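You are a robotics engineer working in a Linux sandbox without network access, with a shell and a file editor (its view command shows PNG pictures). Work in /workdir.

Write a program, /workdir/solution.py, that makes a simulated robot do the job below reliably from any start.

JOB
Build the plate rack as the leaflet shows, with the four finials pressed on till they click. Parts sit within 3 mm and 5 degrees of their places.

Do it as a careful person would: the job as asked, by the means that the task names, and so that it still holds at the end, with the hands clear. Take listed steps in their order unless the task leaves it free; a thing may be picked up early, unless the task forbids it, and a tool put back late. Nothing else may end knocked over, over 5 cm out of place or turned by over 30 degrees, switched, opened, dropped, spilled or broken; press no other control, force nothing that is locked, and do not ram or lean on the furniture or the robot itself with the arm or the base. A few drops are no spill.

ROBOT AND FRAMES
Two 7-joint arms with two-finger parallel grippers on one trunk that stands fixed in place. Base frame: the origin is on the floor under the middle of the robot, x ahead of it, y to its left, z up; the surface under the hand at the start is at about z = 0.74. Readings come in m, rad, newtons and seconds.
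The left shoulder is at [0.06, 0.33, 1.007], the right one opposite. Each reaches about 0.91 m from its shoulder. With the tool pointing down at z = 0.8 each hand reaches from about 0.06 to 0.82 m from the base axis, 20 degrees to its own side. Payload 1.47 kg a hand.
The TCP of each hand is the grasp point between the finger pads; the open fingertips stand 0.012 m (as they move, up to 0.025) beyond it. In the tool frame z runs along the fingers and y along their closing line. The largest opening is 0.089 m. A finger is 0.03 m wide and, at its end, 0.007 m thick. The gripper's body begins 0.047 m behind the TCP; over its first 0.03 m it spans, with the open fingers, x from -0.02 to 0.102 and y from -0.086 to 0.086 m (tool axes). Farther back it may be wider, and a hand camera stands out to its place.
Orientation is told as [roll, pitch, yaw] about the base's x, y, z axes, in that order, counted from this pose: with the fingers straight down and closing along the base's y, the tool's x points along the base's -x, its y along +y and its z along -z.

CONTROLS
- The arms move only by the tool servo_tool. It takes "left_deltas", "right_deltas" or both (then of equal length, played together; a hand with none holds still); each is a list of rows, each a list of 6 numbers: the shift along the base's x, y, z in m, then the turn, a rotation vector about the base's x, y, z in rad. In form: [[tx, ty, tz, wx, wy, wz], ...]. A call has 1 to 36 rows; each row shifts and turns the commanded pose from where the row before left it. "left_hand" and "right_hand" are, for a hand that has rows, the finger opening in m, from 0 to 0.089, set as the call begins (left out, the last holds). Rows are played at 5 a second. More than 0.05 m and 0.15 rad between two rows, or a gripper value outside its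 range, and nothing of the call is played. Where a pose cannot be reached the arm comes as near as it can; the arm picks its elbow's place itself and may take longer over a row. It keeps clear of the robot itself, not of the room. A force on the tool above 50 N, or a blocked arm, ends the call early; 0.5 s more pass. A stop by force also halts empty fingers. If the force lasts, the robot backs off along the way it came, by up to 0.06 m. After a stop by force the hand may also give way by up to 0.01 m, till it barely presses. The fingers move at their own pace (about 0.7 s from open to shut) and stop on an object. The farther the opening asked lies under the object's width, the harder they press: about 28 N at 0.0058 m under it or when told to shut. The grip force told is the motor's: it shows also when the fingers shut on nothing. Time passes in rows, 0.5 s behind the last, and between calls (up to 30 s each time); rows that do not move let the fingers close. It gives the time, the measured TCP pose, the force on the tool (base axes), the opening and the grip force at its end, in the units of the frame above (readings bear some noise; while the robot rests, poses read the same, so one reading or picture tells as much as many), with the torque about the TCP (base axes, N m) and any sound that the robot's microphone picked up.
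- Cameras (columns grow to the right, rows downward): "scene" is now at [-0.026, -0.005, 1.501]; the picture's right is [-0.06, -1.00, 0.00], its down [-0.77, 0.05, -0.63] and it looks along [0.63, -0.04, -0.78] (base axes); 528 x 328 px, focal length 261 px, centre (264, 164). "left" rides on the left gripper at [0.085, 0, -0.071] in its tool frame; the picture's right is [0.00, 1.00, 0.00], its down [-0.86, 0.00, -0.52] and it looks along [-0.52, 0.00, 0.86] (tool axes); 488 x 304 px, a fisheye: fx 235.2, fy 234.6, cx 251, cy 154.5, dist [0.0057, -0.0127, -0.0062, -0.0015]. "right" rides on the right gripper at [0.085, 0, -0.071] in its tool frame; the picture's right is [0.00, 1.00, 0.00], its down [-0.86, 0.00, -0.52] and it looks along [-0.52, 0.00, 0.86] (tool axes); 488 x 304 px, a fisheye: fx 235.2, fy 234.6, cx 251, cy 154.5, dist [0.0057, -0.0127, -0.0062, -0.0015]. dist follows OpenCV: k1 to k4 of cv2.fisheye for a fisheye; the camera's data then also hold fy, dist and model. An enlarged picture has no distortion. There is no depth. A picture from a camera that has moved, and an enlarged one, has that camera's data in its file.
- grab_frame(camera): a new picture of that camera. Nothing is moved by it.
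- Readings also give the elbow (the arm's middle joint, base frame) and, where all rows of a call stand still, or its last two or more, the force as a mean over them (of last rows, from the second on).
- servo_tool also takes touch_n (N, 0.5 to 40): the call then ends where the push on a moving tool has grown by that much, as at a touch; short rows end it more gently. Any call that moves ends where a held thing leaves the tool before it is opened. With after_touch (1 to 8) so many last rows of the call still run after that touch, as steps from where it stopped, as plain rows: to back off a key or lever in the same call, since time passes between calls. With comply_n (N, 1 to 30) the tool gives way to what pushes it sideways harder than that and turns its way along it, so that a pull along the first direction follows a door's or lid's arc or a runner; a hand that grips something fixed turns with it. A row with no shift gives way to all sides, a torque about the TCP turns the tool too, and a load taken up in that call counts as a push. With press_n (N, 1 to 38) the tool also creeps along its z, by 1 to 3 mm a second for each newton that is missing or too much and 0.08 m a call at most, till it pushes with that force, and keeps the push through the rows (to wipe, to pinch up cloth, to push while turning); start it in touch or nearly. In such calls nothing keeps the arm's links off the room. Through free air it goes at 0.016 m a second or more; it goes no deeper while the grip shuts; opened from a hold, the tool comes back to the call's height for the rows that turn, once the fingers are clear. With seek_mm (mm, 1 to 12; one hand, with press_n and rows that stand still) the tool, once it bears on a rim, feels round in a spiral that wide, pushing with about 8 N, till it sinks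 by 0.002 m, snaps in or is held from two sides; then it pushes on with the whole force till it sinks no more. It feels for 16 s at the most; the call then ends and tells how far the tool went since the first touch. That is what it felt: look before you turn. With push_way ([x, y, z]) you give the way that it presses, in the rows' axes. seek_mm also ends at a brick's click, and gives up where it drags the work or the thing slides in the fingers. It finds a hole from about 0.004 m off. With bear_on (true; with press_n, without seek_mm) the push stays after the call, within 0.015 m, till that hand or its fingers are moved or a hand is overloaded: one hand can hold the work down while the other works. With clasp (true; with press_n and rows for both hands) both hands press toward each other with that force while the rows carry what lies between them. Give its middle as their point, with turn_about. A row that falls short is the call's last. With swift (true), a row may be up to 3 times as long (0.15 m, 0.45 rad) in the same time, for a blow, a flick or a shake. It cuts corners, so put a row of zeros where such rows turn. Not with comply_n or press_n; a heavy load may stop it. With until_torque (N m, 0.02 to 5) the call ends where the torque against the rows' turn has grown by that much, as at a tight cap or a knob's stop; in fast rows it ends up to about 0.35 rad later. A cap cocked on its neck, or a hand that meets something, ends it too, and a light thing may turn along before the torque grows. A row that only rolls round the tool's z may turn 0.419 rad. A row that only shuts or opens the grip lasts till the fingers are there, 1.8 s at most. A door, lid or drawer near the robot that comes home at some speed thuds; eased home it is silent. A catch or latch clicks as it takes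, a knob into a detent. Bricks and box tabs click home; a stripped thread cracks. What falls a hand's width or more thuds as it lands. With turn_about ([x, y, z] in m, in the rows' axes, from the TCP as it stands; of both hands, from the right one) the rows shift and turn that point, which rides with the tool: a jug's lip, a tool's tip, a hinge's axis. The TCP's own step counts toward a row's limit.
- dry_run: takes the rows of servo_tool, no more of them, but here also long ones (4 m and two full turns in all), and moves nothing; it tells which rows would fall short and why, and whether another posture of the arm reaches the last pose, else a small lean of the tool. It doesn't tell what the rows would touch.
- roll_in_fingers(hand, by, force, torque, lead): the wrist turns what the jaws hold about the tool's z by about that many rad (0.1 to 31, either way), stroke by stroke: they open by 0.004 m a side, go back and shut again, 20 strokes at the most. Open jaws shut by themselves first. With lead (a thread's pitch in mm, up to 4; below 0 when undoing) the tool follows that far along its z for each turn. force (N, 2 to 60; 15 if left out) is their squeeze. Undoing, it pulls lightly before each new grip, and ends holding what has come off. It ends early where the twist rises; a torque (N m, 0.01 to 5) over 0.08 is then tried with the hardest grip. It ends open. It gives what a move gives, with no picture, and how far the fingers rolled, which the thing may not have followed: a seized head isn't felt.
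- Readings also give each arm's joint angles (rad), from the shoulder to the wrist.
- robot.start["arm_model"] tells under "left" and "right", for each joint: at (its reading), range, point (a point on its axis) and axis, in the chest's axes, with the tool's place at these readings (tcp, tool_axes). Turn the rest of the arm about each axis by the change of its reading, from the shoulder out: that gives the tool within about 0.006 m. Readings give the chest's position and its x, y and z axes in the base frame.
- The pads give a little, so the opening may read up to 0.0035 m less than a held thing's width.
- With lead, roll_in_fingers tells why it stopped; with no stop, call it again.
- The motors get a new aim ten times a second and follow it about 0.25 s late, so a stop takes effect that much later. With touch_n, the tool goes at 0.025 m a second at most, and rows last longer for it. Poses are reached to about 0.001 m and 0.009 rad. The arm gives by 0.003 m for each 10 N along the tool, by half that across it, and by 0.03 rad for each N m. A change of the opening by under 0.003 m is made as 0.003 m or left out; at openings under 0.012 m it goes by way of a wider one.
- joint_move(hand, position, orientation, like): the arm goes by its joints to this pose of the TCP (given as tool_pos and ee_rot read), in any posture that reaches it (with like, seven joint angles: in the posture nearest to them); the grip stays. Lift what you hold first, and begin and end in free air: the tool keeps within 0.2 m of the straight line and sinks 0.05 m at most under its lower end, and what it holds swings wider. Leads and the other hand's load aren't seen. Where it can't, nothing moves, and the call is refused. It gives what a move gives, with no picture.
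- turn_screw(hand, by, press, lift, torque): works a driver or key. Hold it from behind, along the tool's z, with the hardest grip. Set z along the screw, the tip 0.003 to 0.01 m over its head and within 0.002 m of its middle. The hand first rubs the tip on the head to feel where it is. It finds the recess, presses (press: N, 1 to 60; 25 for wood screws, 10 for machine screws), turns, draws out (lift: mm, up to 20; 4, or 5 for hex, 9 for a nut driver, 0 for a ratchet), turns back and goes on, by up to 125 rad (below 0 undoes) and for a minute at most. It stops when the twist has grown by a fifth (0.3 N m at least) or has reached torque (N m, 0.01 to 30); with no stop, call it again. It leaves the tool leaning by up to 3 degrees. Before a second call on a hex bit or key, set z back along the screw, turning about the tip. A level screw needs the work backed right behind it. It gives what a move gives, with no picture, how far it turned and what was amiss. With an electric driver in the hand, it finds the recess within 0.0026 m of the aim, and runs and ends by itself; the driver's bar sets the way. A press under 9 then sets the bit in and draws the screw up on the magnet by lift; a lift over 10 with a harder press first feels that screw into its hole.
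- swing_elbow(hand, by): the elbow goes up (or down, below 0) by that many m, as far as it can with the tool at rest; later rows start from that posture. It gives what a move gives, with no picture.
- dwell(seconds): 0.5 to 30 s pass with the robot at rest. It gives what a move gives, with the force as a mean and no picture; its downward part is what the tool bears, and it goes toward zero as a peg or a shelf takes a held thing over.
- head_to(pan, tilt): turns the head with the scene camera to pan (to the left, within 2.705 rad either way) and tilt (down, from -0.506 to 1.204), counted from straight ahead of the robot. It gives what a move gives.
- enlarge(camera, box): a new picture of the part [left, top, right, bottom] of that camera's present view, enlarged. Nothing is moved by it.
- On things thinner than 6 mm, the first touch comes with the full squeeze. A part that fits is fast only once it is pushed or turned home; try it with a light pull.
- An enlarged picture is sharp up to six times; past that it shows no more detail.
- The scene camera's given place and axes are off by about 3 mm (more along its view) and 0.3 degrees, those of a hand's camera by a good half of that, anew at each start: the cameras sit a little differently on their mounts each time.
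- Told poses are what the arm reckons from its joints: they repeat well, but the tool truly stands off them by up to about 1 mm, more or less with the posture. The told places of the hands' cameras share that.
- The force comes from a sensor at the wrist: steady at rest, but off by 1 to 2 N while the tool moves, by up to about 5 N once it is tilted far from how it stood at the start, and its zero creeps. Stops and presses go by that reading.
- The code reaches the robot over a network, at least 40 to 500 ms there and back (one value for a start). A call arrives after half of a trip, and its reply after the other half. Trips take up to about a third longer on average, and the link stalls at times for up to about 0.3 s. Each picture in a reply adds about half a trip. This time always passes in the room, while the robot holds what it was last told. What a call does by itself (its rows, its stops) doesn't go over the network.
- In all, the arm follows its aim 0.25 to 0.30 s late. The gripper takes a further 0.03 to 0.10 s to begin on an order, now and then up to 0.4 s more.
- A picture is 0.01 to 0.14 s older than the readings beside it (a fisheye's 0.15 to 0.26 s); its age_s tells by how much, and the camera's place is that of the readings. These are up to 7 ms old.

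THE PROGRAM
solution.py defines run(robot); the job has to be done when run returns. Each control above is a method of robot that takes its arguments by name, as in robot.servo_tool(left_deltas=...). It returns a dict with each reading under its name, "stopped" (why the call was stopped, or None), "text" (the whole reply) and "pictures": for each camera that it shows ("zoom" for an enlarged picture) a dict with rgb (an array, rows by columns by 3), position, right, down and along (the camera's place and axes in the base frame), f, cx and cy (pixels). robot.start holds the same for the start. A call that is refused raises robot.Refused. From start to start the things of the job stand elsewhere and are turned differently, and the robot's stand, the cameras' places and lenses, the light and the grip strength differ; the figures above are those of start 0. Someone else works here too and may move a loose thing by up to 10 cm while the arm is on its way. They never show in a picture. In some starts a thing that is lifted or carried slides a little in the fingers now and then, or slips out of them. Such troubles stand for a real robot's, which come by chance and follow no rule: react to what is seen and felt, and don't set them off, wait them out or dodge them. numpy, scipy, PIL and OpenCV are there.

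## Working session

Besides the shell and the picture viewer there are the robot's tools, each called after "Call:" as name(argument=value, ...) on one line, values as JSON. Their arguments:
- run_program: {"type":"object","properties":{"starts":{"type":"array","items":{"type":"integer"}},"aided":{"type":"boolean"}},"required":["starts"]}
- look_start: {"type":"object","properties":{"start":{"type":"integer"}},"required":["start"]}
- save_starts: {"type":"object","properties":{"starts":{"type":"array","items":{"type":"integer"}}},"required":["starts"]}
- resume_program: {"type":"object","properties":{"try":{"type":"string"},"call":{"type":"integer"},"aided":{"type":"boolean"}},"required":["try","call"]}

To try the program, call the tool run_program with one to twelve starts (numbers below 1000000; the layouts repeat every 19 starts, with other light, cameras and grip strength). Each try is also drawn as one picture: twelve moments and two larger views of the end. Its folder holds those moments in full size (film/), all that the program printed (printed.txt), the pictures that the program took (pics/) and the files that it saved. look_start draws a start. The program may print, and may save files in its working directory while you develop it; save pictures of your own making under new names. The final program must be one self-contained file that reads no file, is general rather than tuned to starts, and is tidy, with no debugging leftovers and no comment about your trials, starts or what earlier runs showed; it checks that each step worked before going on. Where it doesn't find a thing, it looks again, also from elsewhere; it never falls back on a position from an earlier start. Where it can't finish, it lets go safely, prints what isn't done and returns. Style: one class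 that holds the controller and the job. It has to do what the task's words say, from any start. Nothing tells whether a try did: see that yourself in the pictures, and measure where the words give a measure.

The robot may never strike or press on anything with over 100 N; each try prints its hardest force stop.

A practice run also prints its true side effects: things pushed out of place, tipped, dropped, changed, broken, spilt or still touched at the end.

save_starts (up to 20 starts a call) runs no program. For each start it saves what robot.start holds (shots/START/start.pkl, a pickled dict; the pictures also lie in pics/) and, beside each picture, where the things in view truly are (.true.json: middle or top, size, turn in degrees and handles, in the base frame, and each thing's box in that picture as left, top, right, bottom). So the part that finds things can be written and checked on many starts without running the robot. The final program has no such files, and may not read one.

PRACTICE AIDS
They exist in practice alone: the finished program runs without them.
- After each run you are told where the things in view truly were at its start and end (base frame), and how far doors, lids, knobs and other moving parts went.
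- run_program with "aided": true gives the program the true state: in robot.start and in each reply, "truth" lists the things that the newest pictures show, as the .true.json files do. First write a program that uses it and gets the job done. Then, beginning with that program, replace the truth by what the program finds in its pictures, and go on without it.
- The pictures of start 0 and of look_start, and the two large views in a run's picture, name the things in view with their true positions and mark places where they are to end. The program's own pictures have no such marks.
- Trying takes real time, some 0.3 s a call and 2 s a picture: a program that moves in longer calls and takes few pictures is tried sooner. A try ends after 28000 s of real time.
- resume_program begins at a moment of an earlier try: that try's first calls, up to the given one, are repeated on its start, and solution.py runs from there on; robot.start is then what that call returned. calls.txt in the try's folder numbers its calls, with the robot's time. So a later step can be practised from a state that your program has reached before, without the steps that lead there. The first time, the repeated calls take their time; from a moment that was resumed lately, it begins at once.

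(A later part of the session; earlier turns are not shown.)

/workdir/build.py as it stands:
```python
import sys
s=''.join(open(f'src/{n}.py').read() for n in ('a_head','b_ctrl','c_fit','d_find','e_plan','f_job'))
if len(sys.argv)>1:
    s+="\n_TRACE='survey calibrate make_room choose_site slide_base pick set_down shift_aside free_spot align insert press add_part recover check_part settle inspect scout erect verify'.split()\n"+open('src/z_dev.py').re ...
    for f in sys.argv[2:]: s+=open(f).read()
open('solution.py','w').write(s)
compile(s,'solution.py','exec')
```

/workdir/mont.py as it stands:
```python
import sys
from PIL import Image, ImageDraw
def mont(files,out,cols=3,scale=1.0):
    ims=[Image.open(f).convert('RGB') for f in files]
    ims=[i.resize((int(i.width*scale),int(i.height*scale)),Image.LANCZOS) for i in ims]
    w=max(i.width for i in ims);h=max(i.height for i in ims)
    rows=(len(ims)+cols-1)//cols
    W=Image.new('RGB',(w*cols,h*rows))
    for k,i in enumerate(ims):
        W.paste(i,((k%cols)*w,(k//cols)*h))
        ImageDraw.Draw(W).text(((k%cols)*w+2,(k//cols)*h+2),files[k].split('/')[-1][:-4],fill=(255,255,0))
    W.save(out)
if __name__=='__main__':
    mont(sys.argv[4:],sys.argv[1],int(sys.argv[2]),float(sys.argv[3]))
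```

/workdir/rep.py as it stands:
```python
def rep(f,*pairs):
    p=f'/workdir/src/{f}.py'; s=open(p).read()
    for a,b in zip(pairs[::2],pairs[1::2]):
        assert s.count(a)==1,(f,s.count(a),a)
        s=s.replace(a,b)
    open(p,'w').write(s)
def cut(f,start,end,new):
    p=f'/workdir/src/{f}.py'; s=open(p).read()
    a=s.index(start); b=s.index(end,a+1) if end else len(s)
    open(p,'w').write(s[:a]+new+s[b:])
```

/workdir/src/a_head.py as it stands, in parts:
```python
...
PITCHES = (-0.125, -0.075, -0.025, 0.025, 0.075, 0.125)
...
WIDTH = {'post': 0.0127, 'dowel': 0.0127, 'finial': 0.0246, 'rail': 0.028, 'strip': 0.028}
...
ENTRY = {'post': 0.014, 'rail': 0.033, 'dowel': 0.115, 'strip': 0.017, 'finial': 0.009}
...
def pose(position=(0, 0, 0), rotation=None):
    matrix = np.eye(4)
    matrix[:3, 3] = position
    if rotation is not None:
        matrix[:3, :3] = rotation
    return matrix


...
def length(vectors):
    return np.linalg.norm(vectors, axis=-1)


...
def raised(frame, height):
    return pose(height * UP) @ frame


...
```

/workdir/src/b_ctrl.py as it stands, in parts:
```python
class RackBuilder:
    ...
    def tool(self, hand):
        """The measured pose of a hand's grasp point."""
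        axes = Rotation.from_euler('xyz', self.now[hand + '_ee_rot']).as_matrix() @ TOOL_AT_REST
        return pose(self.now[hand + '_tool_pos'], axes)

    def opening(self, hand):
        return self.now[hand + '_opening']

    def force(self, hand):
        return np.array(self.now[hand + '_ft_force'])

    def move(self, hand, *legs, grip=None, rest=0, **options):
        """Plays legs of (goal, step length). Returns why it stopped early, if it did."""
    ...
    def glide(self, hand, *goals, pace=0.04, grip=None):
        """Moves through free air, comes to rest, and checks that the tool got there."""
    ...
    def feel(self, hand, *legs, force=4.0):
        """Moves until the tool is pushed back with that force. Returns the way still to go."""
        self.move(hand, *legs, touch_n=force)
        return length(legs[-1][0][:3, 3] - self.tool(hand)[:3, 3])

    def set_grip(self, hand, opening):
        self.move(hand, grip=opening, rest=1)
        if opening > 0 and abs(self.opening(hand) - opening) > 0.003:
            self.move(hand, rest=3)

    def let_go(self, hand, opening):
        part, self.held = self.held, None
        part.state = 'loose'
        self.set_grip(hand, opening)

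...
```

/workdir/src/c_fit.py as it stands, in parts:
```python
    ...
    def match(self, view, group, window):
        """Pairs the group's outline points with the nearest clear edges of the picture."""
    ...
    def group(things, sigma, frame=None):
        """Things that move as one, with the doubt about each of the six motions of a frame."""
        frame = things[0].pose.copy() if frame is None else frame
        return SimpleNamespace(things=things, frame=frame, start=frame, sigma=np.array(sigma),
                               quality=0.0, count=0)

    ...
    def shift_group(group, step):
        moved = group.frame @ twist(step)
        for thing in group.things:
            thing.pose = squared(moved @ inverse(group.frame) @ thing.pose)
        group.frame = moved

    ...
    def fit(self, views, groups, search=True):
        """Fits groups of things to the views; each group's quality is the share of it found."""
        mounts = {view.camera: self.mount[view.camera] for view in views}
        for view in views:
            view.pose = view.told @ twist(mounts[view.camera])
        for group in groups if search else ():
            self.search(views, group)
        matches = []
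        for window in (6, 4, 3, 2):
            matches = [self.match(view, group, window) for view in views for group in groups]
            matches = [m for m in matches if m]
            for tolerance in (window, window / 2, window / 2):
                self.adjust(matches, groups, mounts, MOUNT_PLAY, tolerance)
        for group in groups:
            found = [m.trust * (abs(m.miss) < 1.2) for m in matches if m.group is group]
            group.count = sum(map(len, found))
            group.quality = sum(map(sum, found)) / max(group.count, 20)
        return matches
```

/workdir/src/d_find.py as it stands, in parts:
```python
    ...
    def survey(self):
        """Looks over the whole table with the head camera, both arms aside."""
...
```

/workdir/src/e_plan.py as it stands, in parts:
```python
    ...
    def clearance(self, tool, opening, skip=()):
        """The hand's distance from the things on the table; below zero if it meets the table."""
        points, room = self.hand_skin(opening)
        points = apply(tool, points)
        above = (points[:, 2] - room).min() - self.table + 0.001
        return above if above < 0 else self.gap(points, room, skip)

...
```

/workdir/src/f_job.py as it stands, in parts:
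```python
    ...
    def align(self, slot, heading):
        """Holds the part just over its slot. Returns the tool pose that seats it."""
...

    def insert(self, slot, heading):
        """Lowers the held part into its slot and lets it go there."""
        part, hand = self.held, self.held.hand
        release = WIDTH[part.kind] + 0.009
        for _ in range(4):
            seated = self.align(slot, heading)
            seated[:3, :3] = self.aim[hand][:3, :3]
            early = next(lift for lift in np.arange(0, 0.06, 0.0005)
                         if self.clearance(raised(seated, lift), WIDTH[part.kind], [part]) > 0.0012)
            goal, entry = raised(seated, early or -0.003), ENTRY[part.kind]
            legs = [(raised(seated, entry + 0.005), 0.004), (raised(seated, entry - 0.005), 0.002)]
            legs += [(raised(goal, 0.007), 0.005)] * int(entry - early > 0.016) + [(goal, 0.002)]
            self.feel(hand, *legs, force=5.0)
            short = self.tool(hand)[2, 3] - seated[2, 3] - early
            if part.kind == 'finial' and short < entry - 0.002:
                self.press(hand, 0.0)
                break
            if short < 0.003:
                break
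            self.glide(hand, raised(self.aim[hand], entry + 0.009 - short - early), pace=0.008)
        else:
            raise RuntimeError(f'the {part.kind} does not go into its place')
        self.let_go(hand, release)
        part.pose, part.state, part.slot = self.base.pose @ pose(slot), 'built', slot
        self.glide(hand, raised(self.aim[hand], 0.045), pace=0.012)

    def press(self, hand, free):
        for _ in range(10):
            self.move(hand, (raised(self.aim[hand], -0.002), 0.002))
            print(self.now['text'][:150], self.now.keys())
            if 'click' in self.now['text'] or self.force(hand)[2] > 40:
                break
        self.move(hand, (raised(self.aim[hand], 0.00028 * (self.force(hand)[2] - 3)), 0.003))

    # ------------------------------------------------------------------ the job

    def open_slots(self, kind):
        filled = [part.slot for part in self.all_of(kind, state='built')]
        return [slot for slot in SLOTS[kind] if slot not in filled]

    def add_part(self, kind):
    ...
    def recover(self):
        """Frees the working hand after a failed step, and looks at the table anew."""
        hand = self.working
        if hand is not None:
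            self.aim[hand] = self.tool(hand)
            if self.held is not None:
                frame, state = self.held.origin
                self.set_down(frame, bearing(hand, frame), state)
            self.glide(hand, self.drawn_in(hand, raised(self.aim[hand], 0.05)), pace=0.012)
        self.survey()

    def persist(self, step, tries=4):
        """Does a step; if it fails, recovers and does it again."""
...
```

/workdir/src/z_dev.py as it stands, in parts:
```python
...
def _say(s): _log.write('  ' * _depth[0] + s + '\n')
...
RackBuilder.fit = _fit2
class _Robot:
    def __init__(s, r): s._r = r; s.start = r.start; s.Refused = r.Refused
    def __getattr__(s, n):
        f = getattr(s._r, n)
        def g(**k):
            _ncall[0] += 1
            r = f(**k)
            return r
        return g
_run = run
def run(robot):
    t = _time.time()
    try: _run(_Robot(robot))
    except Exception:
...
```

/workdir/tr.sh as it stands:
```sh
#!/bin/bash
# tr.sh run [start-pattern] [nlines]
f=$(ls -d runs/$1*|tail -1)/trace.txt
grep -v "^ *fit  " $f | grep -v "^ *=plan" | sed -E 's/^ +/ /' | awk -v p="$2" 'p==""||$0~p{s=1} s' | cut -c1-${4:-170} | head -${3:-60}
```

```bash
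cd /workdir && grep -n "add_part\|recover" runs/011_start8/trace.txt | head -30; ./tr.sh 011 "add_part rail" 70 190
```

```text
90:add_part post t=110
109:add_part post t=135
128:add_part post t=158
148:add_part post t=184
167:add_part rail t=208
188:add_part rail t=240
207:add_part dowel t=267
226:add_part dowel t=294
245:add_part dowel t=322
266:add_part dowel t=356
285:add_part dowel t=383
304:add_part dowel t=410
325:add_part dowel t=439
345:add_part dowel t=468
364:add_part strip t=495
384:add_part strip t=525
423:recover  t=574
443:add_part strip t=591
482:recover  t=644
502:add_part strip t=662
541:recover  t=715
561:add_part strip t=732
610:    self.persist(lambda: self.add_part(kind))
615:    self.persist(lambda: self.add_part(kind))
620:  File "solution.py", line 1430, in add_part
add_part rail t=208
 pick rail@[0.6162 -0.2813 0.7485 y0.0 l0.1] [0.6579 0.0100 0.8467 y72.8 l0.0] 0.0330 plan(right c=0.10 o=0.048 take=[-0.0450 -0.0000 0.0282 h0.0 t0.0] h=1.27) t=208
 #111 l n16  [0.2495 0.5596 1.0493 h28.6 t0.2] F[ 0.  -0.2 -0.1] o0.0211  
 #112 r n15  [0.5704 -0.2816 0.8256 h0.7 t0.5] F[0.4 0.3 0.1] o0.0483  
 check_part right rail@[0.6162 -0.2813 0.7485 y0.0 l0.1] t=216
 fit ov020 rail q0.99 n253 d[-1.6 -0.1  2.5  1.8  3.8 -0.4]
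 #115 r n1  [0.5690 -0.2815 0.8190 h0.7 t0.2] F[ 0.4  0.1 -0.2] o0.0483  
 #116 r n11 T3.5 [0.5691 -0.2824 0.7786 h0.6 t0.2] F[0.1 0.  0.1] o0.0483  
 #117 r n1  [0.5691 -0.2824 0.7787 h0.7 t0.2] F[0.2 0.  0.1] o0.028  
 #118 r n5  [0.5691 -0.2827 0.8128 h0.7 t0.2] F[ 0.8  0.5 -1. ] o0.028  
 #119 r n3  [0.5701 -0.2813 0.8147 h-0.1 t0.1] F[ 0.4  0.2 -1.2] o0.028  
 insert (0.0000,-0.0500,0.1070) 1.2709 t=225
 align (0.0000,-0.0500,0.1070) 1.2709 t=225
 #120 r n16  [0.6447 -0.0330 0.9216 h72.5 t0.5] F[ 0.4  0.3 -0.9] o0.028  
 fit ov021 base q0.78 n736 d[-0.1 -0.2 -0.  -0.   0.   0.8] | rail q0.93 n332 d[ 0.9 -0.1 -0.5 -0.3 -0.6  1. ]
 #123 r n3  [0.6449 -0.0341 0.9166 h72.5 t0.5] F[ 0.4  0.2 -0.4] o0.028  
 =[0.6440 -0.0344 0.8738 h72.5 t0.5]
 #124 r n17 T5.0 [0.6444 -0.0339 0.8734 h72.5 t0.4] F[0.1 0.6 2.5] o0.028  
 #125 r n1  [0.6441 -0.0337 0.8716 h72.5 t0.4] F[ 0.3  0.1 -0.8] o0.0371  
 #126 r n6  [0.6443 -0.0341 0.9166 h72.5 t0.4] F[ 0.7  0.2 -0.2] o0.0371  
add_part rail t=240
 pick rail@[0.5861 -0.2178 0.7473 y174.4 l0.4] [0.5625 0.0394 0.8467 y72.9 l0.0] 0.0330 plan(right c=0.00 o=0.048 take=[0.0300 0.0000 0.0282 h180.0 t0.0] h=1.27) t=240
 #127 r n17  [0.5559 -0.2144 0.8252 h-5.8 t0.5] F[-0.2 -0.1 -0.1] o0.048  
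 check_part right rail@[0.5861 -0.2178 0.7473 y174.4 l0.4] t=244
 fit ov022 rail q0.99 n274 d[ 2.6 -1.5  3.9  0.2 -5.2  1. ]
 #130 r n1  [0.5545 -0.2131 0.8195 h-5.8 t0.2] F[ 0.7  0.6 -0.3] o0.048  
 #131 r n11 T3.5 [0.5536 -0.2128 0.7795 h-5.7 t0.2] F[ 0.3  0.3 -0.4] o0.048  
 #132 r n1  [0.5536 -0.2128 0.7796 h-5.7 t0.2] F[ 0.1  0.2 -0.2] o0.028  
 #133 r n5  [0.5536 -0.2130 0.8148 h-5.8 t0.1] F[ 0.1  0.3 -1.2] o0.028  
 insert (0.0000,0.0500,0.1070) 1.2717 t=252
 align (0.0000,0.0500,0.1070) 1.2717 t=252
 #134 r n17  [0.5538 0.0107 0.9223 h72.6 t0.2] F[ 0.1  0.2 -0.8] o0.028  
 fit ov023 base q0.65 n749 d[ 0.2  0.  -0.  -0.   0.   1.3] | rail q0.95 n320 d[ 0.8 -0.1 -0.3 -0.3 -0.4  0. ]
 #137 r n3  [0.5538 0.0100 0.9170 h72.6 t0.2] F[ 0.6  0.2 -0.9] o0.028  
 =[0.5535 0.0099 0.8749 h72.6 t0.2]
 #138 r n16 T5.0 [0.5543 0.0105 0.8740 h72.7 t0.3] F[0.5 0.2 3.4] o0.028  
 #139 r n1  [0.5544 0.0104 0.8738 h72.7 t0.4] F[ 0.1 -0.2 -0.3] o0.0371  
 #140 r n6  [0.5540 0.0104 0.9164 h72.7 t0.2] F[ 0.4  0.4 -0.3] o0.0371  
add_part dowel t=267
 pick dowel@[0.5067 0.2303 0.7457 y-90.0 l0.0] [0.6361 -0.0615 0.7477 y72.9 l0.0] 0.1150 plan(right c=0.00 o=0.033 take=[0.0016 -0.0013 0.1321 h141.4 t20.1] h=0.44) t=267
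 #141 r n8  [0.5057 0.2291 0.9278 h51.1 t20.2] F[0.3 0.3 0.6] o0.032  
 check_part right dowel@[0.5067 0.2303 0.7457 y-90.0 l0.0] t=269
 fit ov024 dowel q0.99 n111 d[-0.8 -0.3 -0.  -1.4 -3.3  0. ]
 #143 r n2  [0.5057 0.2303 0.9173 h51.1 t20.2] F[0.2 0.3 0.6] o0.032  
 #144 r n11 T3.5 [0.5054 0.2304 0.8771 h51.1 t20.2] F[0.4 0.3 1. ] o0.032  
 #145 r n1  [0.5054 0.2305 0.8772 h51.1 t20.2] F[0.6 0.2 1.1] o0.0128  
 #146 r n5  [0.5056 0.2305 0.9125 h51.1 t20.2] F[0.2 0.3 0.4] o0.0128  
 insert (-0.0750,-0.0500,0.0080) 0.4361 t=277
 align (-0.0750,-0.0500,0.0080) 0.4361 t=277
 #147 r n14  [0.6345 -0.0623 1.0076 h24.9 t20.6] F[-0.2  0.5  0.8] o0.0125  
 fit ov025 base q0.57 n1176 d[-0.2  0.4 -0.  -0.   0.  -0.5] | dowel q0.70 n213 d[ 0.7  0.  -0.3 -8.1 -6.4 -3. ]
 #150 r n3  [0.6341 -0.0622 1.0022 h24.8 t20.8] F[-0.2  0.7  0.9] o0.0125  
 =[0.6336 -0.0627 0.8786 h24.8 t20.8]
 #151 r n30 T5.0 [0.6339 -0.0624 0.8926 h24.8 t20.8] F[0.  0.6 0.5] o0.0125  
 #152 r n1  [0.6339 -0.0624 0.8929 h24.8 t20.8] F[-0.2  0.6  0.5] o0.0216  
 #153 r n6  [0.6339 -0.0624 0.9378 h24.8 t20.8] F[-0.1  0.2  0.6] o0.0216  
add_part dowel t=294
 pick dowel@[0.5067 0.2763 0.7457 y-90.0 l0.0] [0.6503 -0.0138 0.7477 y72.9 l0.0] 0.1150 plan(right c=0.03 o=0.033 take=[0.0017 -0.0012 0.1321 h143.6 t20.1] h=0.49) t=294
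 #154 r n12  [0.5054 0.2741 0.9272 h53.2 t20.0] F[0.5 0.3 0.5] o0.0323  
 check_part right dowel@[0.5067 0.2763 0.7457 y-90.0 l0.0] t=297
 fit ov026 dowel q0.99 n110 d[-0.4 -0.3 -0.1 -3.3 -6.   0. ]
 #156 r n2  [0.5057 0.2756 0.9169 h53.2 t20.0] F[0.1 0.3 0.1] o0.0323  
 #157 r n11 T3.5 [0.5063 0.2759 0.8770 h53.2 t20.0] F[0.2 0.5 0.5] o0.0323  
 #158 r n1  [0.5061 0.2759 0.8773 h53.3 t19.6] F[-0.1  0.4  1. ] o0.0125  
 #159 r n5  [0.5062 0.2754 0.9119 h53.2 t19.6] F[0.6 0.4 0.2] o0.0125  
 insert (-0.0250,-0.0500,0.0080) 0.4918 t=305
 align (-0.0250,-0.0500,0.0080) 0.4918 t=305
 #160 r n15  [0.6492 -0.0150 1.0079 h28.0 t20.2] F[-0.1  0.7  0.3] o0.0125  
 fit ov027 base q0.59 n1201 d[-0.1  0.1 -0.  -0.   0.  -1.1] | dowel q0.72 n216 d[-0.2  0.1  0.4 -1.  -3.6 -0.4]
 #163 r n3  [0.6494 -0.0149 1.0031 h28.0 t20.2] F[-0.2  0.4  0.6] o0.0125  
```

```bash
cd /workdir && sed -n 1,200p runs/011_start8/trace.txt | sed -E 's/^ +/ /' | awk '/make_room/{s=1} s' | cut -c1-190 | head -75
```

```text
make_room  t=61
 choose_site  t=61
 =[0.6191 0.0244 0.7397 y84.1 l0.0]
 slide_base [-0.015  0.     0.   ] t=61
 #35 l n20  [0.6329 0.0240 0.8347 h-28.1 t0.2] F[-0.2 -0.1 -0.2] o0.0888  
 fit ov008 base q0.99 n266 d[-0.   1.6  0.  -0.   0.   0.9]
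 #37 l n19 T4.0 [0.6334 0.0237 0.7737 h-28.1 t0.2] F[-0.4  0.4  0.8] o0.0888 STOP 19 (lefttouch 
 #38 l n2  [0.6334 0.0235 0.7736 h-28.1 t0.1] F[-3.5  2.6  9.1] o0.0893  
 #39 l n2  [0.6334 0.0234 0.7735 h-28.1 t0.1] F[-6.   4.1 13.7] o0.0893  
 #40 l n1  [0.6335 0.0232 0.7735 h-28.1 t0.2] F[-7.9  4.1 17.6] o0.0893  
 #41 l n3  [0.6253 0.0227 0.7730 h-28.3 t1.0] F[ 6.5 -1.2 11.5] o0.0896  
 #42 l n4  [0.6182 0.0241 0.7735 h-28.1 t0.2] F[0.  0.5 0.9] o0.0888  
 #43 l n4  [0.6180 0.0245 0.8338 h-28.1 t0.3] F[-0.1 -0.1  0. ] o0.0888  
 fit ov009 base q0.74 n568 d[17.5 53.4 -0.   0.   0.  -0.2]
 slide_base [ 0.053 -0.023 -0.   ] t=92
 #46 l n4  [0.5649 0.0470 0.8332 h-29.1 t0.3] F[ 0.2  0.  -0.2] o0.0888  
 fit ov010 base q0.84 n266 d[-0.   0.3  0.  -0.   0.   0.5]
 #48 l n19 T4.0 [0.5649 0.0465 0.7737 h-29.1 t0.3] F[-0.2  0.4  0.9] o0.0888 STOP 18 (lefttouch 
 #49 l n2  [0.5652 0.0461 0.7736 h-29.2 t0.1] F[-4.8  2.2 10.6] o0.0893  
 #50 l n2  [0.5652 0.0461 0.7735 h-29.2 t0.1] F[-7.7  3.8 16. ] o0.0893  
 #51 l n1  [0.5652 0.0460 0.7735 h-29.2 t0.0] F[-8.8  4.5 17.9] o0.0893  
 #52 l n9  [0.6187 0.0229 0.7709 h-29.3 t0.1] F[-4.9  3.3 11.5] o0.0912  
 #53 l n4  [0.6178 0.0234 0.7748 h-29.1 t0.3] F[-0.2 -0.1  0.3] o0.0888 STOP 4 (left hand): the held thing left the tool 
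 #54 l n4  [0.6179 0.0232 0.8356 h-29.1 t0.3] F[-0.2 -0.3  0. ] o0.0888  
 #55 l n3  [0.6189 0.0243 0.8342 h-29.1 t0.3] F[-0.1 -0.2  0.1] o0.0888  
 fit ov011 base q0.74 n550 d[  -0.7    8.9    0.    -0.     0.  -197.4]
add_part post t=110
 pick post@[0.6027 0.2303 0.7517 y-90.0 l0.0] [0.6209 -0.1096 0.7477 y72.9 l0.0] 0.0140 plan(left c=0.01 o=0.033 take=[-0.0007 -0.0039 0.1364 h79.6 t20.1] h=-0.66) t=110
 #58 l n10  [0.5987 0.2314 0.9371 h-10.6 t19.7] F[ 0.1 -0.5 -0.3] o0.0328  
 check_part left post@[0.6027 0.2303 0.7517 y-90.0 l0.0] t=114
 fit ov012 post q0.90 n120 d[-0.  -0.8  0.  -1.3 -1.2  0. ]
 #60 l n1  [0.5980 0.2310 0.9274 h-10.6 t19.7] F[ 0.1 -0.6 -0.3] o0.0328  
 #61 l n11 T3.5 [0.5980 0.2313 0.8874 h-10.6 t19.7] F[ 0.2 -0.5 -0.3] o0.0328  
 #62 l n1  [0.5978 0.2313 0.8872 h-10.6 t19.7] F[ 0.2 -0.4 -0.4] o0.0125  
 #63 l n5  [0.5984 0.2312 0.9220 h-10.6 t19.7] F[-0.1 -0.4 -0.9] o0.0125  
 =plan(left c=0.01 o=0.033 take=[-0.0007 -0.0039 0.1364 h79.6 t20.1] h=-0.66)
 insert (-0.1250,-0.0500,0.0080) -0.6648 t=122
 align (-0.1250,-0.0500,0.0080) -0.6648 t=122
 #64 l n13  [0.6167 -0.1068 0.9100 h-38.3 t19.8] F[ 0.1 -0.3 -0.7] o0.0125  
 fit ov013 base q0.69 n420 d[ 0.4 -0.4 -0.   0.  -0.  -0.5] | post q0.72 n181 d[ 0.9  0.3 -1.3  4.3 -4.4  1.5]
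 #67 l n3  [0.6172 -0.1062 0.9033 h-38.4 t20.0] F[ 0.1 -0.4 -0.4] o0.0125  
 =[0.6181 -0.1057 0.8817 h-38.4 t20.0]
 #68 l n15 T5.0 [0.6180 -0.1060 0.8826 h-38.3 t20.1] F[ 0.4 -0.3  0.2] o0.0125 STOP 15 (lefttouch 
 #69 l n1  [0.6179 -0.1060 0.8825 h-38.3 t20.0] F[ 0.2 -0.2 -0.3] o0.0211  
 #70 l n6  [0.6173 -0.1055 0.9277 h-38.3 t20.1] F[ 0.  -0.5 -0.7] o0.0216  
add_part post t=135
 pick post@[0.6027 0.2763 0.7517 y-90.0 l0.0] [0.6950 0.1295 0.7477 y72.9 l0.0] 0.0140 plan(left c=0.00 o=0.033 take=[-0.0004 -0.0039 0.1364 h84.3 t20.1] h=-0.31) t=135
 #71 l n12  [0.5981 0.2761 0.9376 h-6.1 t20.1] F[ 0.2 -0.6 -0.4] o0.0323  
 check_part left post@[0.6027 0.2763 0.7517 y-90.0 l0.0] t=138
 fit ov014 post q0.92 n116 d[-0.3 -0.8 -0.  -0.8 -1.3  0. ]
 #73 l n2  [0.5975 0.2767 0.9275 h-5.6 t20.0] F[ 0.2 -0.7 -0.2] o0.0323  
 #74 l n11 T3.5 [0.5977 0.2770 0.8873 h-5.6 t20.1] F[ 0.2 -0.5 -0.2] o0.0323  
 #75 l n1  [0.5977 0.2771 0.8874 h-5.6 t20.1] F[ 0.2 -0.5  0. ] o0.0128  
 #76 l n5  [0.5973 0.2761 0.9226 h-5.6 t20.1] F[ 0.1 -0.2 -0.8] o0.0128  
 =plan(left c=0.00 o=0.033 take=[-0.0004 -0.0039 0.1364 h84.3 t20.1] h=-0.31)
 insert (0.1250,-0.0500,0.0080) -0.3058 t=146
 align (0.1250,-0.0500,0.0080) -0.3058 t=146
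 #77 l n9  [0.6908 0.1296 0.9105 h-17.6 t20.0] F[ 0.2 -0.2 -0.9] o0.0128  
 fit ov015 base q0.70 n481 d[-0.2  0.1 -0.  -0.  -0.   0.3] | post q0.88 n189 d[-0.   0.3 -1.1  9.9  4.4  3.5]
 #80 l n3  [0.6911 0.1307 0.9043 h-17.7 t20.1] F[ 0.  -0.1 -0.7] o0.0128  
 =[0.6908 0.1309 0.8824 h-17.7 t20.1]
 #81 l n15 T5.0 [0.6908 0.1307 0.8786 h-17.6 t20.1] F[ 0.1 -0.4 -0.6] o0.0128  
 #82 l n1  [0.6908 0.1307 0.8787 h-17.6 t19.6] F[ 0.  -0.5 -0.4] o0.0211  
 #83 l n6  [0.6900 0.1301 0.9241 h-17.6 t19.9] F[ 0.3 -0.5 -0.6] o0.0211  
add_part post t=158
 pick post@[0.6027 0.3223 0.7517 y-90.0 l0.0] [0.5256 -0.0801 0.7477 y72.9 l0.0] 0.0140 plan(left c=0.00 o=0.033 take=[-0.0001 -0.0039 0.1364 h89.2 t20.1] h=-0.72) t=158
 #84 l n8  [0.5987 0.3213 0.9368 h-1.1 t20.0] F[ 0.2 -0.6 -0.3] o0.0323  
 #85 l n3  [0.5986 0.3225 0.9380 h-0.6 t20.0] F[ 0.2 -0.4 -0.4] o0.0323  
 check_part left post@[0.6027 0.3223 0.7517 y-90.0 l0.0] t=162
 fit ov016 post q0.94 n116 d[-0.1 -0.7  0.  -0.5 -0.4  0. ]
 #87 l n1  [0.5981 0.3223 0.9288 h-0.6 t20.0] F[ 0.1 -0.2 -0.2] o0.0323  
 #88 l n11 T3.5 [0.5988 0.3230 0.8884 h-0.6 t20.0] F[ 0.  -0.4 -0.4] o0.0323  
 #89 l n1  [0.5986 0.3230 0.8881 h-0.6 t20.0] F[ 0.2 -0.4 -0.4] o0.0128  
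 #90 l n5  [0.5988 0.3232 0.9237 h-0.6 t20.0] F[ 0.2 -0.1 -0.7] o0.0128  
 =plan(left c=0.00 o=0.033 take=[-0.0001 -0.0039 0.1364 h89.2 t20.1] h=-0.72)
```

```bash
cd /workdir && python3 mont.py /tmp/m.png 1 1.0 runs/011_start8/ov009.jpg runs/011_start8/ov011.jpg
```

```text
(no output)
```

View /tmp/m.png

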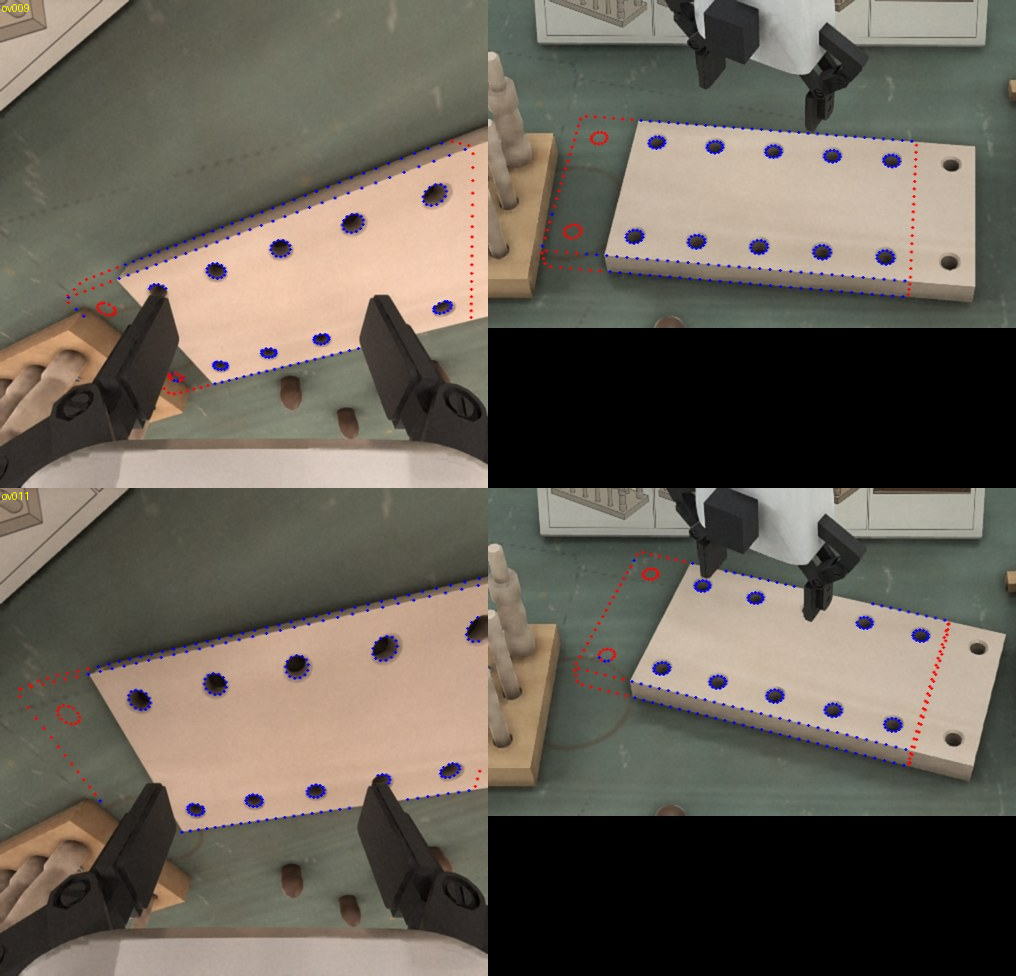

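```bash
cd /workdir
cat > /tmp/e1.py <<'E'
import sys; sys.path.insert(0,'/workdir')
from rep import *
cut('c_fit',"        for group in groups:\n            found = [m.trust",None,'''        for group in groups:
            group.quality, group.count = self.agreement([m for m in matches if m.group is group])
            if group.things[0].kind in ('base', 'rail') and self.is_off_by_a_hole(views, group):
                group.quality = 0.0
        return matches

    @staticmethod
    def agreement(matches):
        """The share of the outline points that lie on an edge, and how many points there are."""
        found = [m.trust * (abs(m.miss) < 1.2) for m in matches if m]
        count = sum(map(len, found))
        return sum(map(sum, found)) / max(count, 20), count

    def is_off_by_a_hole(self, views, group):
        """Whether a drilled board would fit better one hole farther along."""
        along = group.frame[:3, :3].T @ group.things[0].pose[:3, 0] * (PITCHES[1] - PITCHES[0])
        rivals = []
        for step in (np.r_[along, 0, 0, 0], np.r_[-along, 0, 0, 0]):
            self.shift_group(group, step)
            rivals.append(self.agreement([self.match(view, group, 2) for view in views])[0])
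            self.shift_group(group, -step)
        return max(rivals) > group.quality
''')
cut('f_job',"    def insert(self","    # ------------------------------------------------------------------ the job",'''    def insert(self, slot, heading):
        """Lowers the held part into its slot and lets it go there."""
        part, hand = self.held, self.held.hand
        entry, release = ENTRY[part.kind], WIDTH[part.kind] + 0.009
        for _ in range(4):
            seated = self.align(slot, heading)
            seated[:3, :3] = self.aim[hand][:3, :3]
            over, free = self.aim[hand], self.force(hand)
            early = next(lift for lift in np.arange(0, 0.06, 0.0005)
                         if self.clearance(raised(seated, lift), WIDTH[part.kind], [part]) > 0.0012)
            goal = raised(seated, early or -0.003)
            legs = [(raised(seated, entry + 0.005), 0.004), (raised(seated, entry - 0.005), 0.002)]
            legs += [(raised(goal, 0.007), 0.005)] * int(entry - early > 0.016) + [(goal, 0.002)]
            self.feel(hand, *legs, force=5.0)
            short = self.tool(hand)[2, 3] - seated[2, 3] - early
            if part.kind == 'finial':
                home = short < entry - 0.002 and self.press(hand, 44, free)
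            else:
                home = short < 0.003
            if home:
                self.let_go(hand, release)
                if part.kind != 'dowel' or not self.catches(part):
                    break
            self.glide(hand, over, pace=0.008)
        else:
            raise RuntimeError(f'the {part.kind} does not go into its place')
        part.pose, part.state, part.slot = self.base.pose @ pose(slot), 'built', slot
        self.move(hand, (raised(self.aim[hand], 0.008), 0.004))
        self.glide(hand, raised(self.aim[hand], 0.04), pace=0.012)

    def catches(self, part):
        """Shuts the fingers again over a dowel that should have dropped; holds it if it has not."""
        self.set_grip(part.hand, 0.0)
        if self.opening(part.hand) > WIDTH[part.kind] - 0.006:
            self.held, part.state = part, 'held'
        return self.held is part

    def press(self, hand, force, free):
        """Pushes down up to a force, giving way sideways, then eases off. Returns if it clicked."""
        for _ in range(14):
            push = self.force(hand) - free
            if self.clicked() or push[2] > force - 1.5:
                break
            step = np.r_[0.0003 * push[:2], -np.clip(0.00025 * (force - push[2]), 0.0004, 0.0025)]
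            self.move(hand, (pose(step) @ self.aim[hand], 0.003))
        clicked = self.clicked()
        self.move(hand, (pose(self.tool(hand)[:3, 3], self.aim[hand][:3, :3]), 0.003))
        return clicked

    def clicked(self):
        return 'click' in self.now['text']

''')
rep('f_job',"        self.survey()\n        self.persist(self.make_room)","        self.survey()\n        self.persist(self.make_room)")
s=open('/workdir/src/z_dev.py').read()
s=s.replace("            r = f(**k)\n            return r\n","""            r = f(**k)
            for i, t in enumerate(r.get('truth') or []):
                _truth(t)
            if 'click' in r.get('text', '') or 'thud' in r.get('text', ''): _say('SOUND ' + str({k: v for k, v in r.items() if 'sound' in k}) + ' // ' + ' '.join(l for l in r['text'].split('\\n') if 'click' in l or 'thud' in l))
            return r
""")
s=s.replace("class _Robot:","""_seen = []
def _truth(t):
    m = np.array(t.get('middle') or t.get('top') or (0, 0, 0), float)
    if not any(n == t.get('name') and length(m - p) < 0.003 for n, p in _seen):
        _seen.append((t.get('name'), m))
        _say(f"TRUTH {t.get('name')} {m} " + str({k: v for k, v in t.items() if k not in ('name', 'middle', 'box', 'boxes', 'handles')})[:120])
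class _Robot:""")
open('/workdir/src/z_dev.py','w').write(s)
E
python3 /tmp/e1.py && python3 build.py dev && head -c 700 shots/0/pics/*scene*.true.json; ls runs/011_start8 | head -5; ls runs/011_start8/pics | head; sed -n 36,46p runs/011_start8/calls.txt | cut -c1-200
```

```text
{"time_s": 0.0, "things": [{"name": "plate rack base", "centre": [0.694, 0.003, 0.751], "size": [0.29, 0.144, 0.022], "yaw": -89.0, "tilt": 0, "foot_top_z": [0.74, 0.762], "box": [212, 127, 289, 162]}, {"name": "corner post", "centre": [0.703, 0.369, 0.818], "size": [0.024, 0.024, 0.132], "yaw": -90.0, "tilt": 0, "foot_top_z": [0.752, 0.884], "box": [143, 120, 159, 145]}, {"name": "corner post", "centre": [0.703, 0.323, 0.818], "size": [0.024, 0.024, 0.132], "yaw": -90.0, "tilt": 0, "foot_top_z": [0.752, 0.884], "box": [157, 119, 171, 146]}, {"name": "corner post", "centre": [0.703, 0.277, 0.818], "size": [0.024, 0.024, 0.132], "yaw": -90.0, "tilt": 0, "foot_top_z": [0.752, 0.884], "box": [1calls.txt
film
film.png
ov001.jpg
ov002.jpg
000_left.json
000_left.png
000_right.json
000_right.png
000_scene.json
000_scene.png
006_scene.json
006_scene.png
007_zoom.json
007_zoom.png
36 79.0 s enlarge
37 83.9 s servo_tool
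38 85.1 s servo_tool
39 86.3 s servo_tool
40 87.3 s servo_tool
41 88.7 s servo_tool
42 90.3 s servo_tool
43 91.8 s servo_tool
44 92.1 s enlarge
45 92.5 s enlarge
46 94.5 s servo_tool
```

```bash
cd /workdir && sed -i "s/t.get('middle') or t.get('top')/t.get('centre')/; s/('name', 'middle', 'box', 'boxes', 'handles')/('name', 'centre', 'box', 'size', 'handles')/" src/z_dev.py && python3 build.py dev
```

```text
(no output)
```

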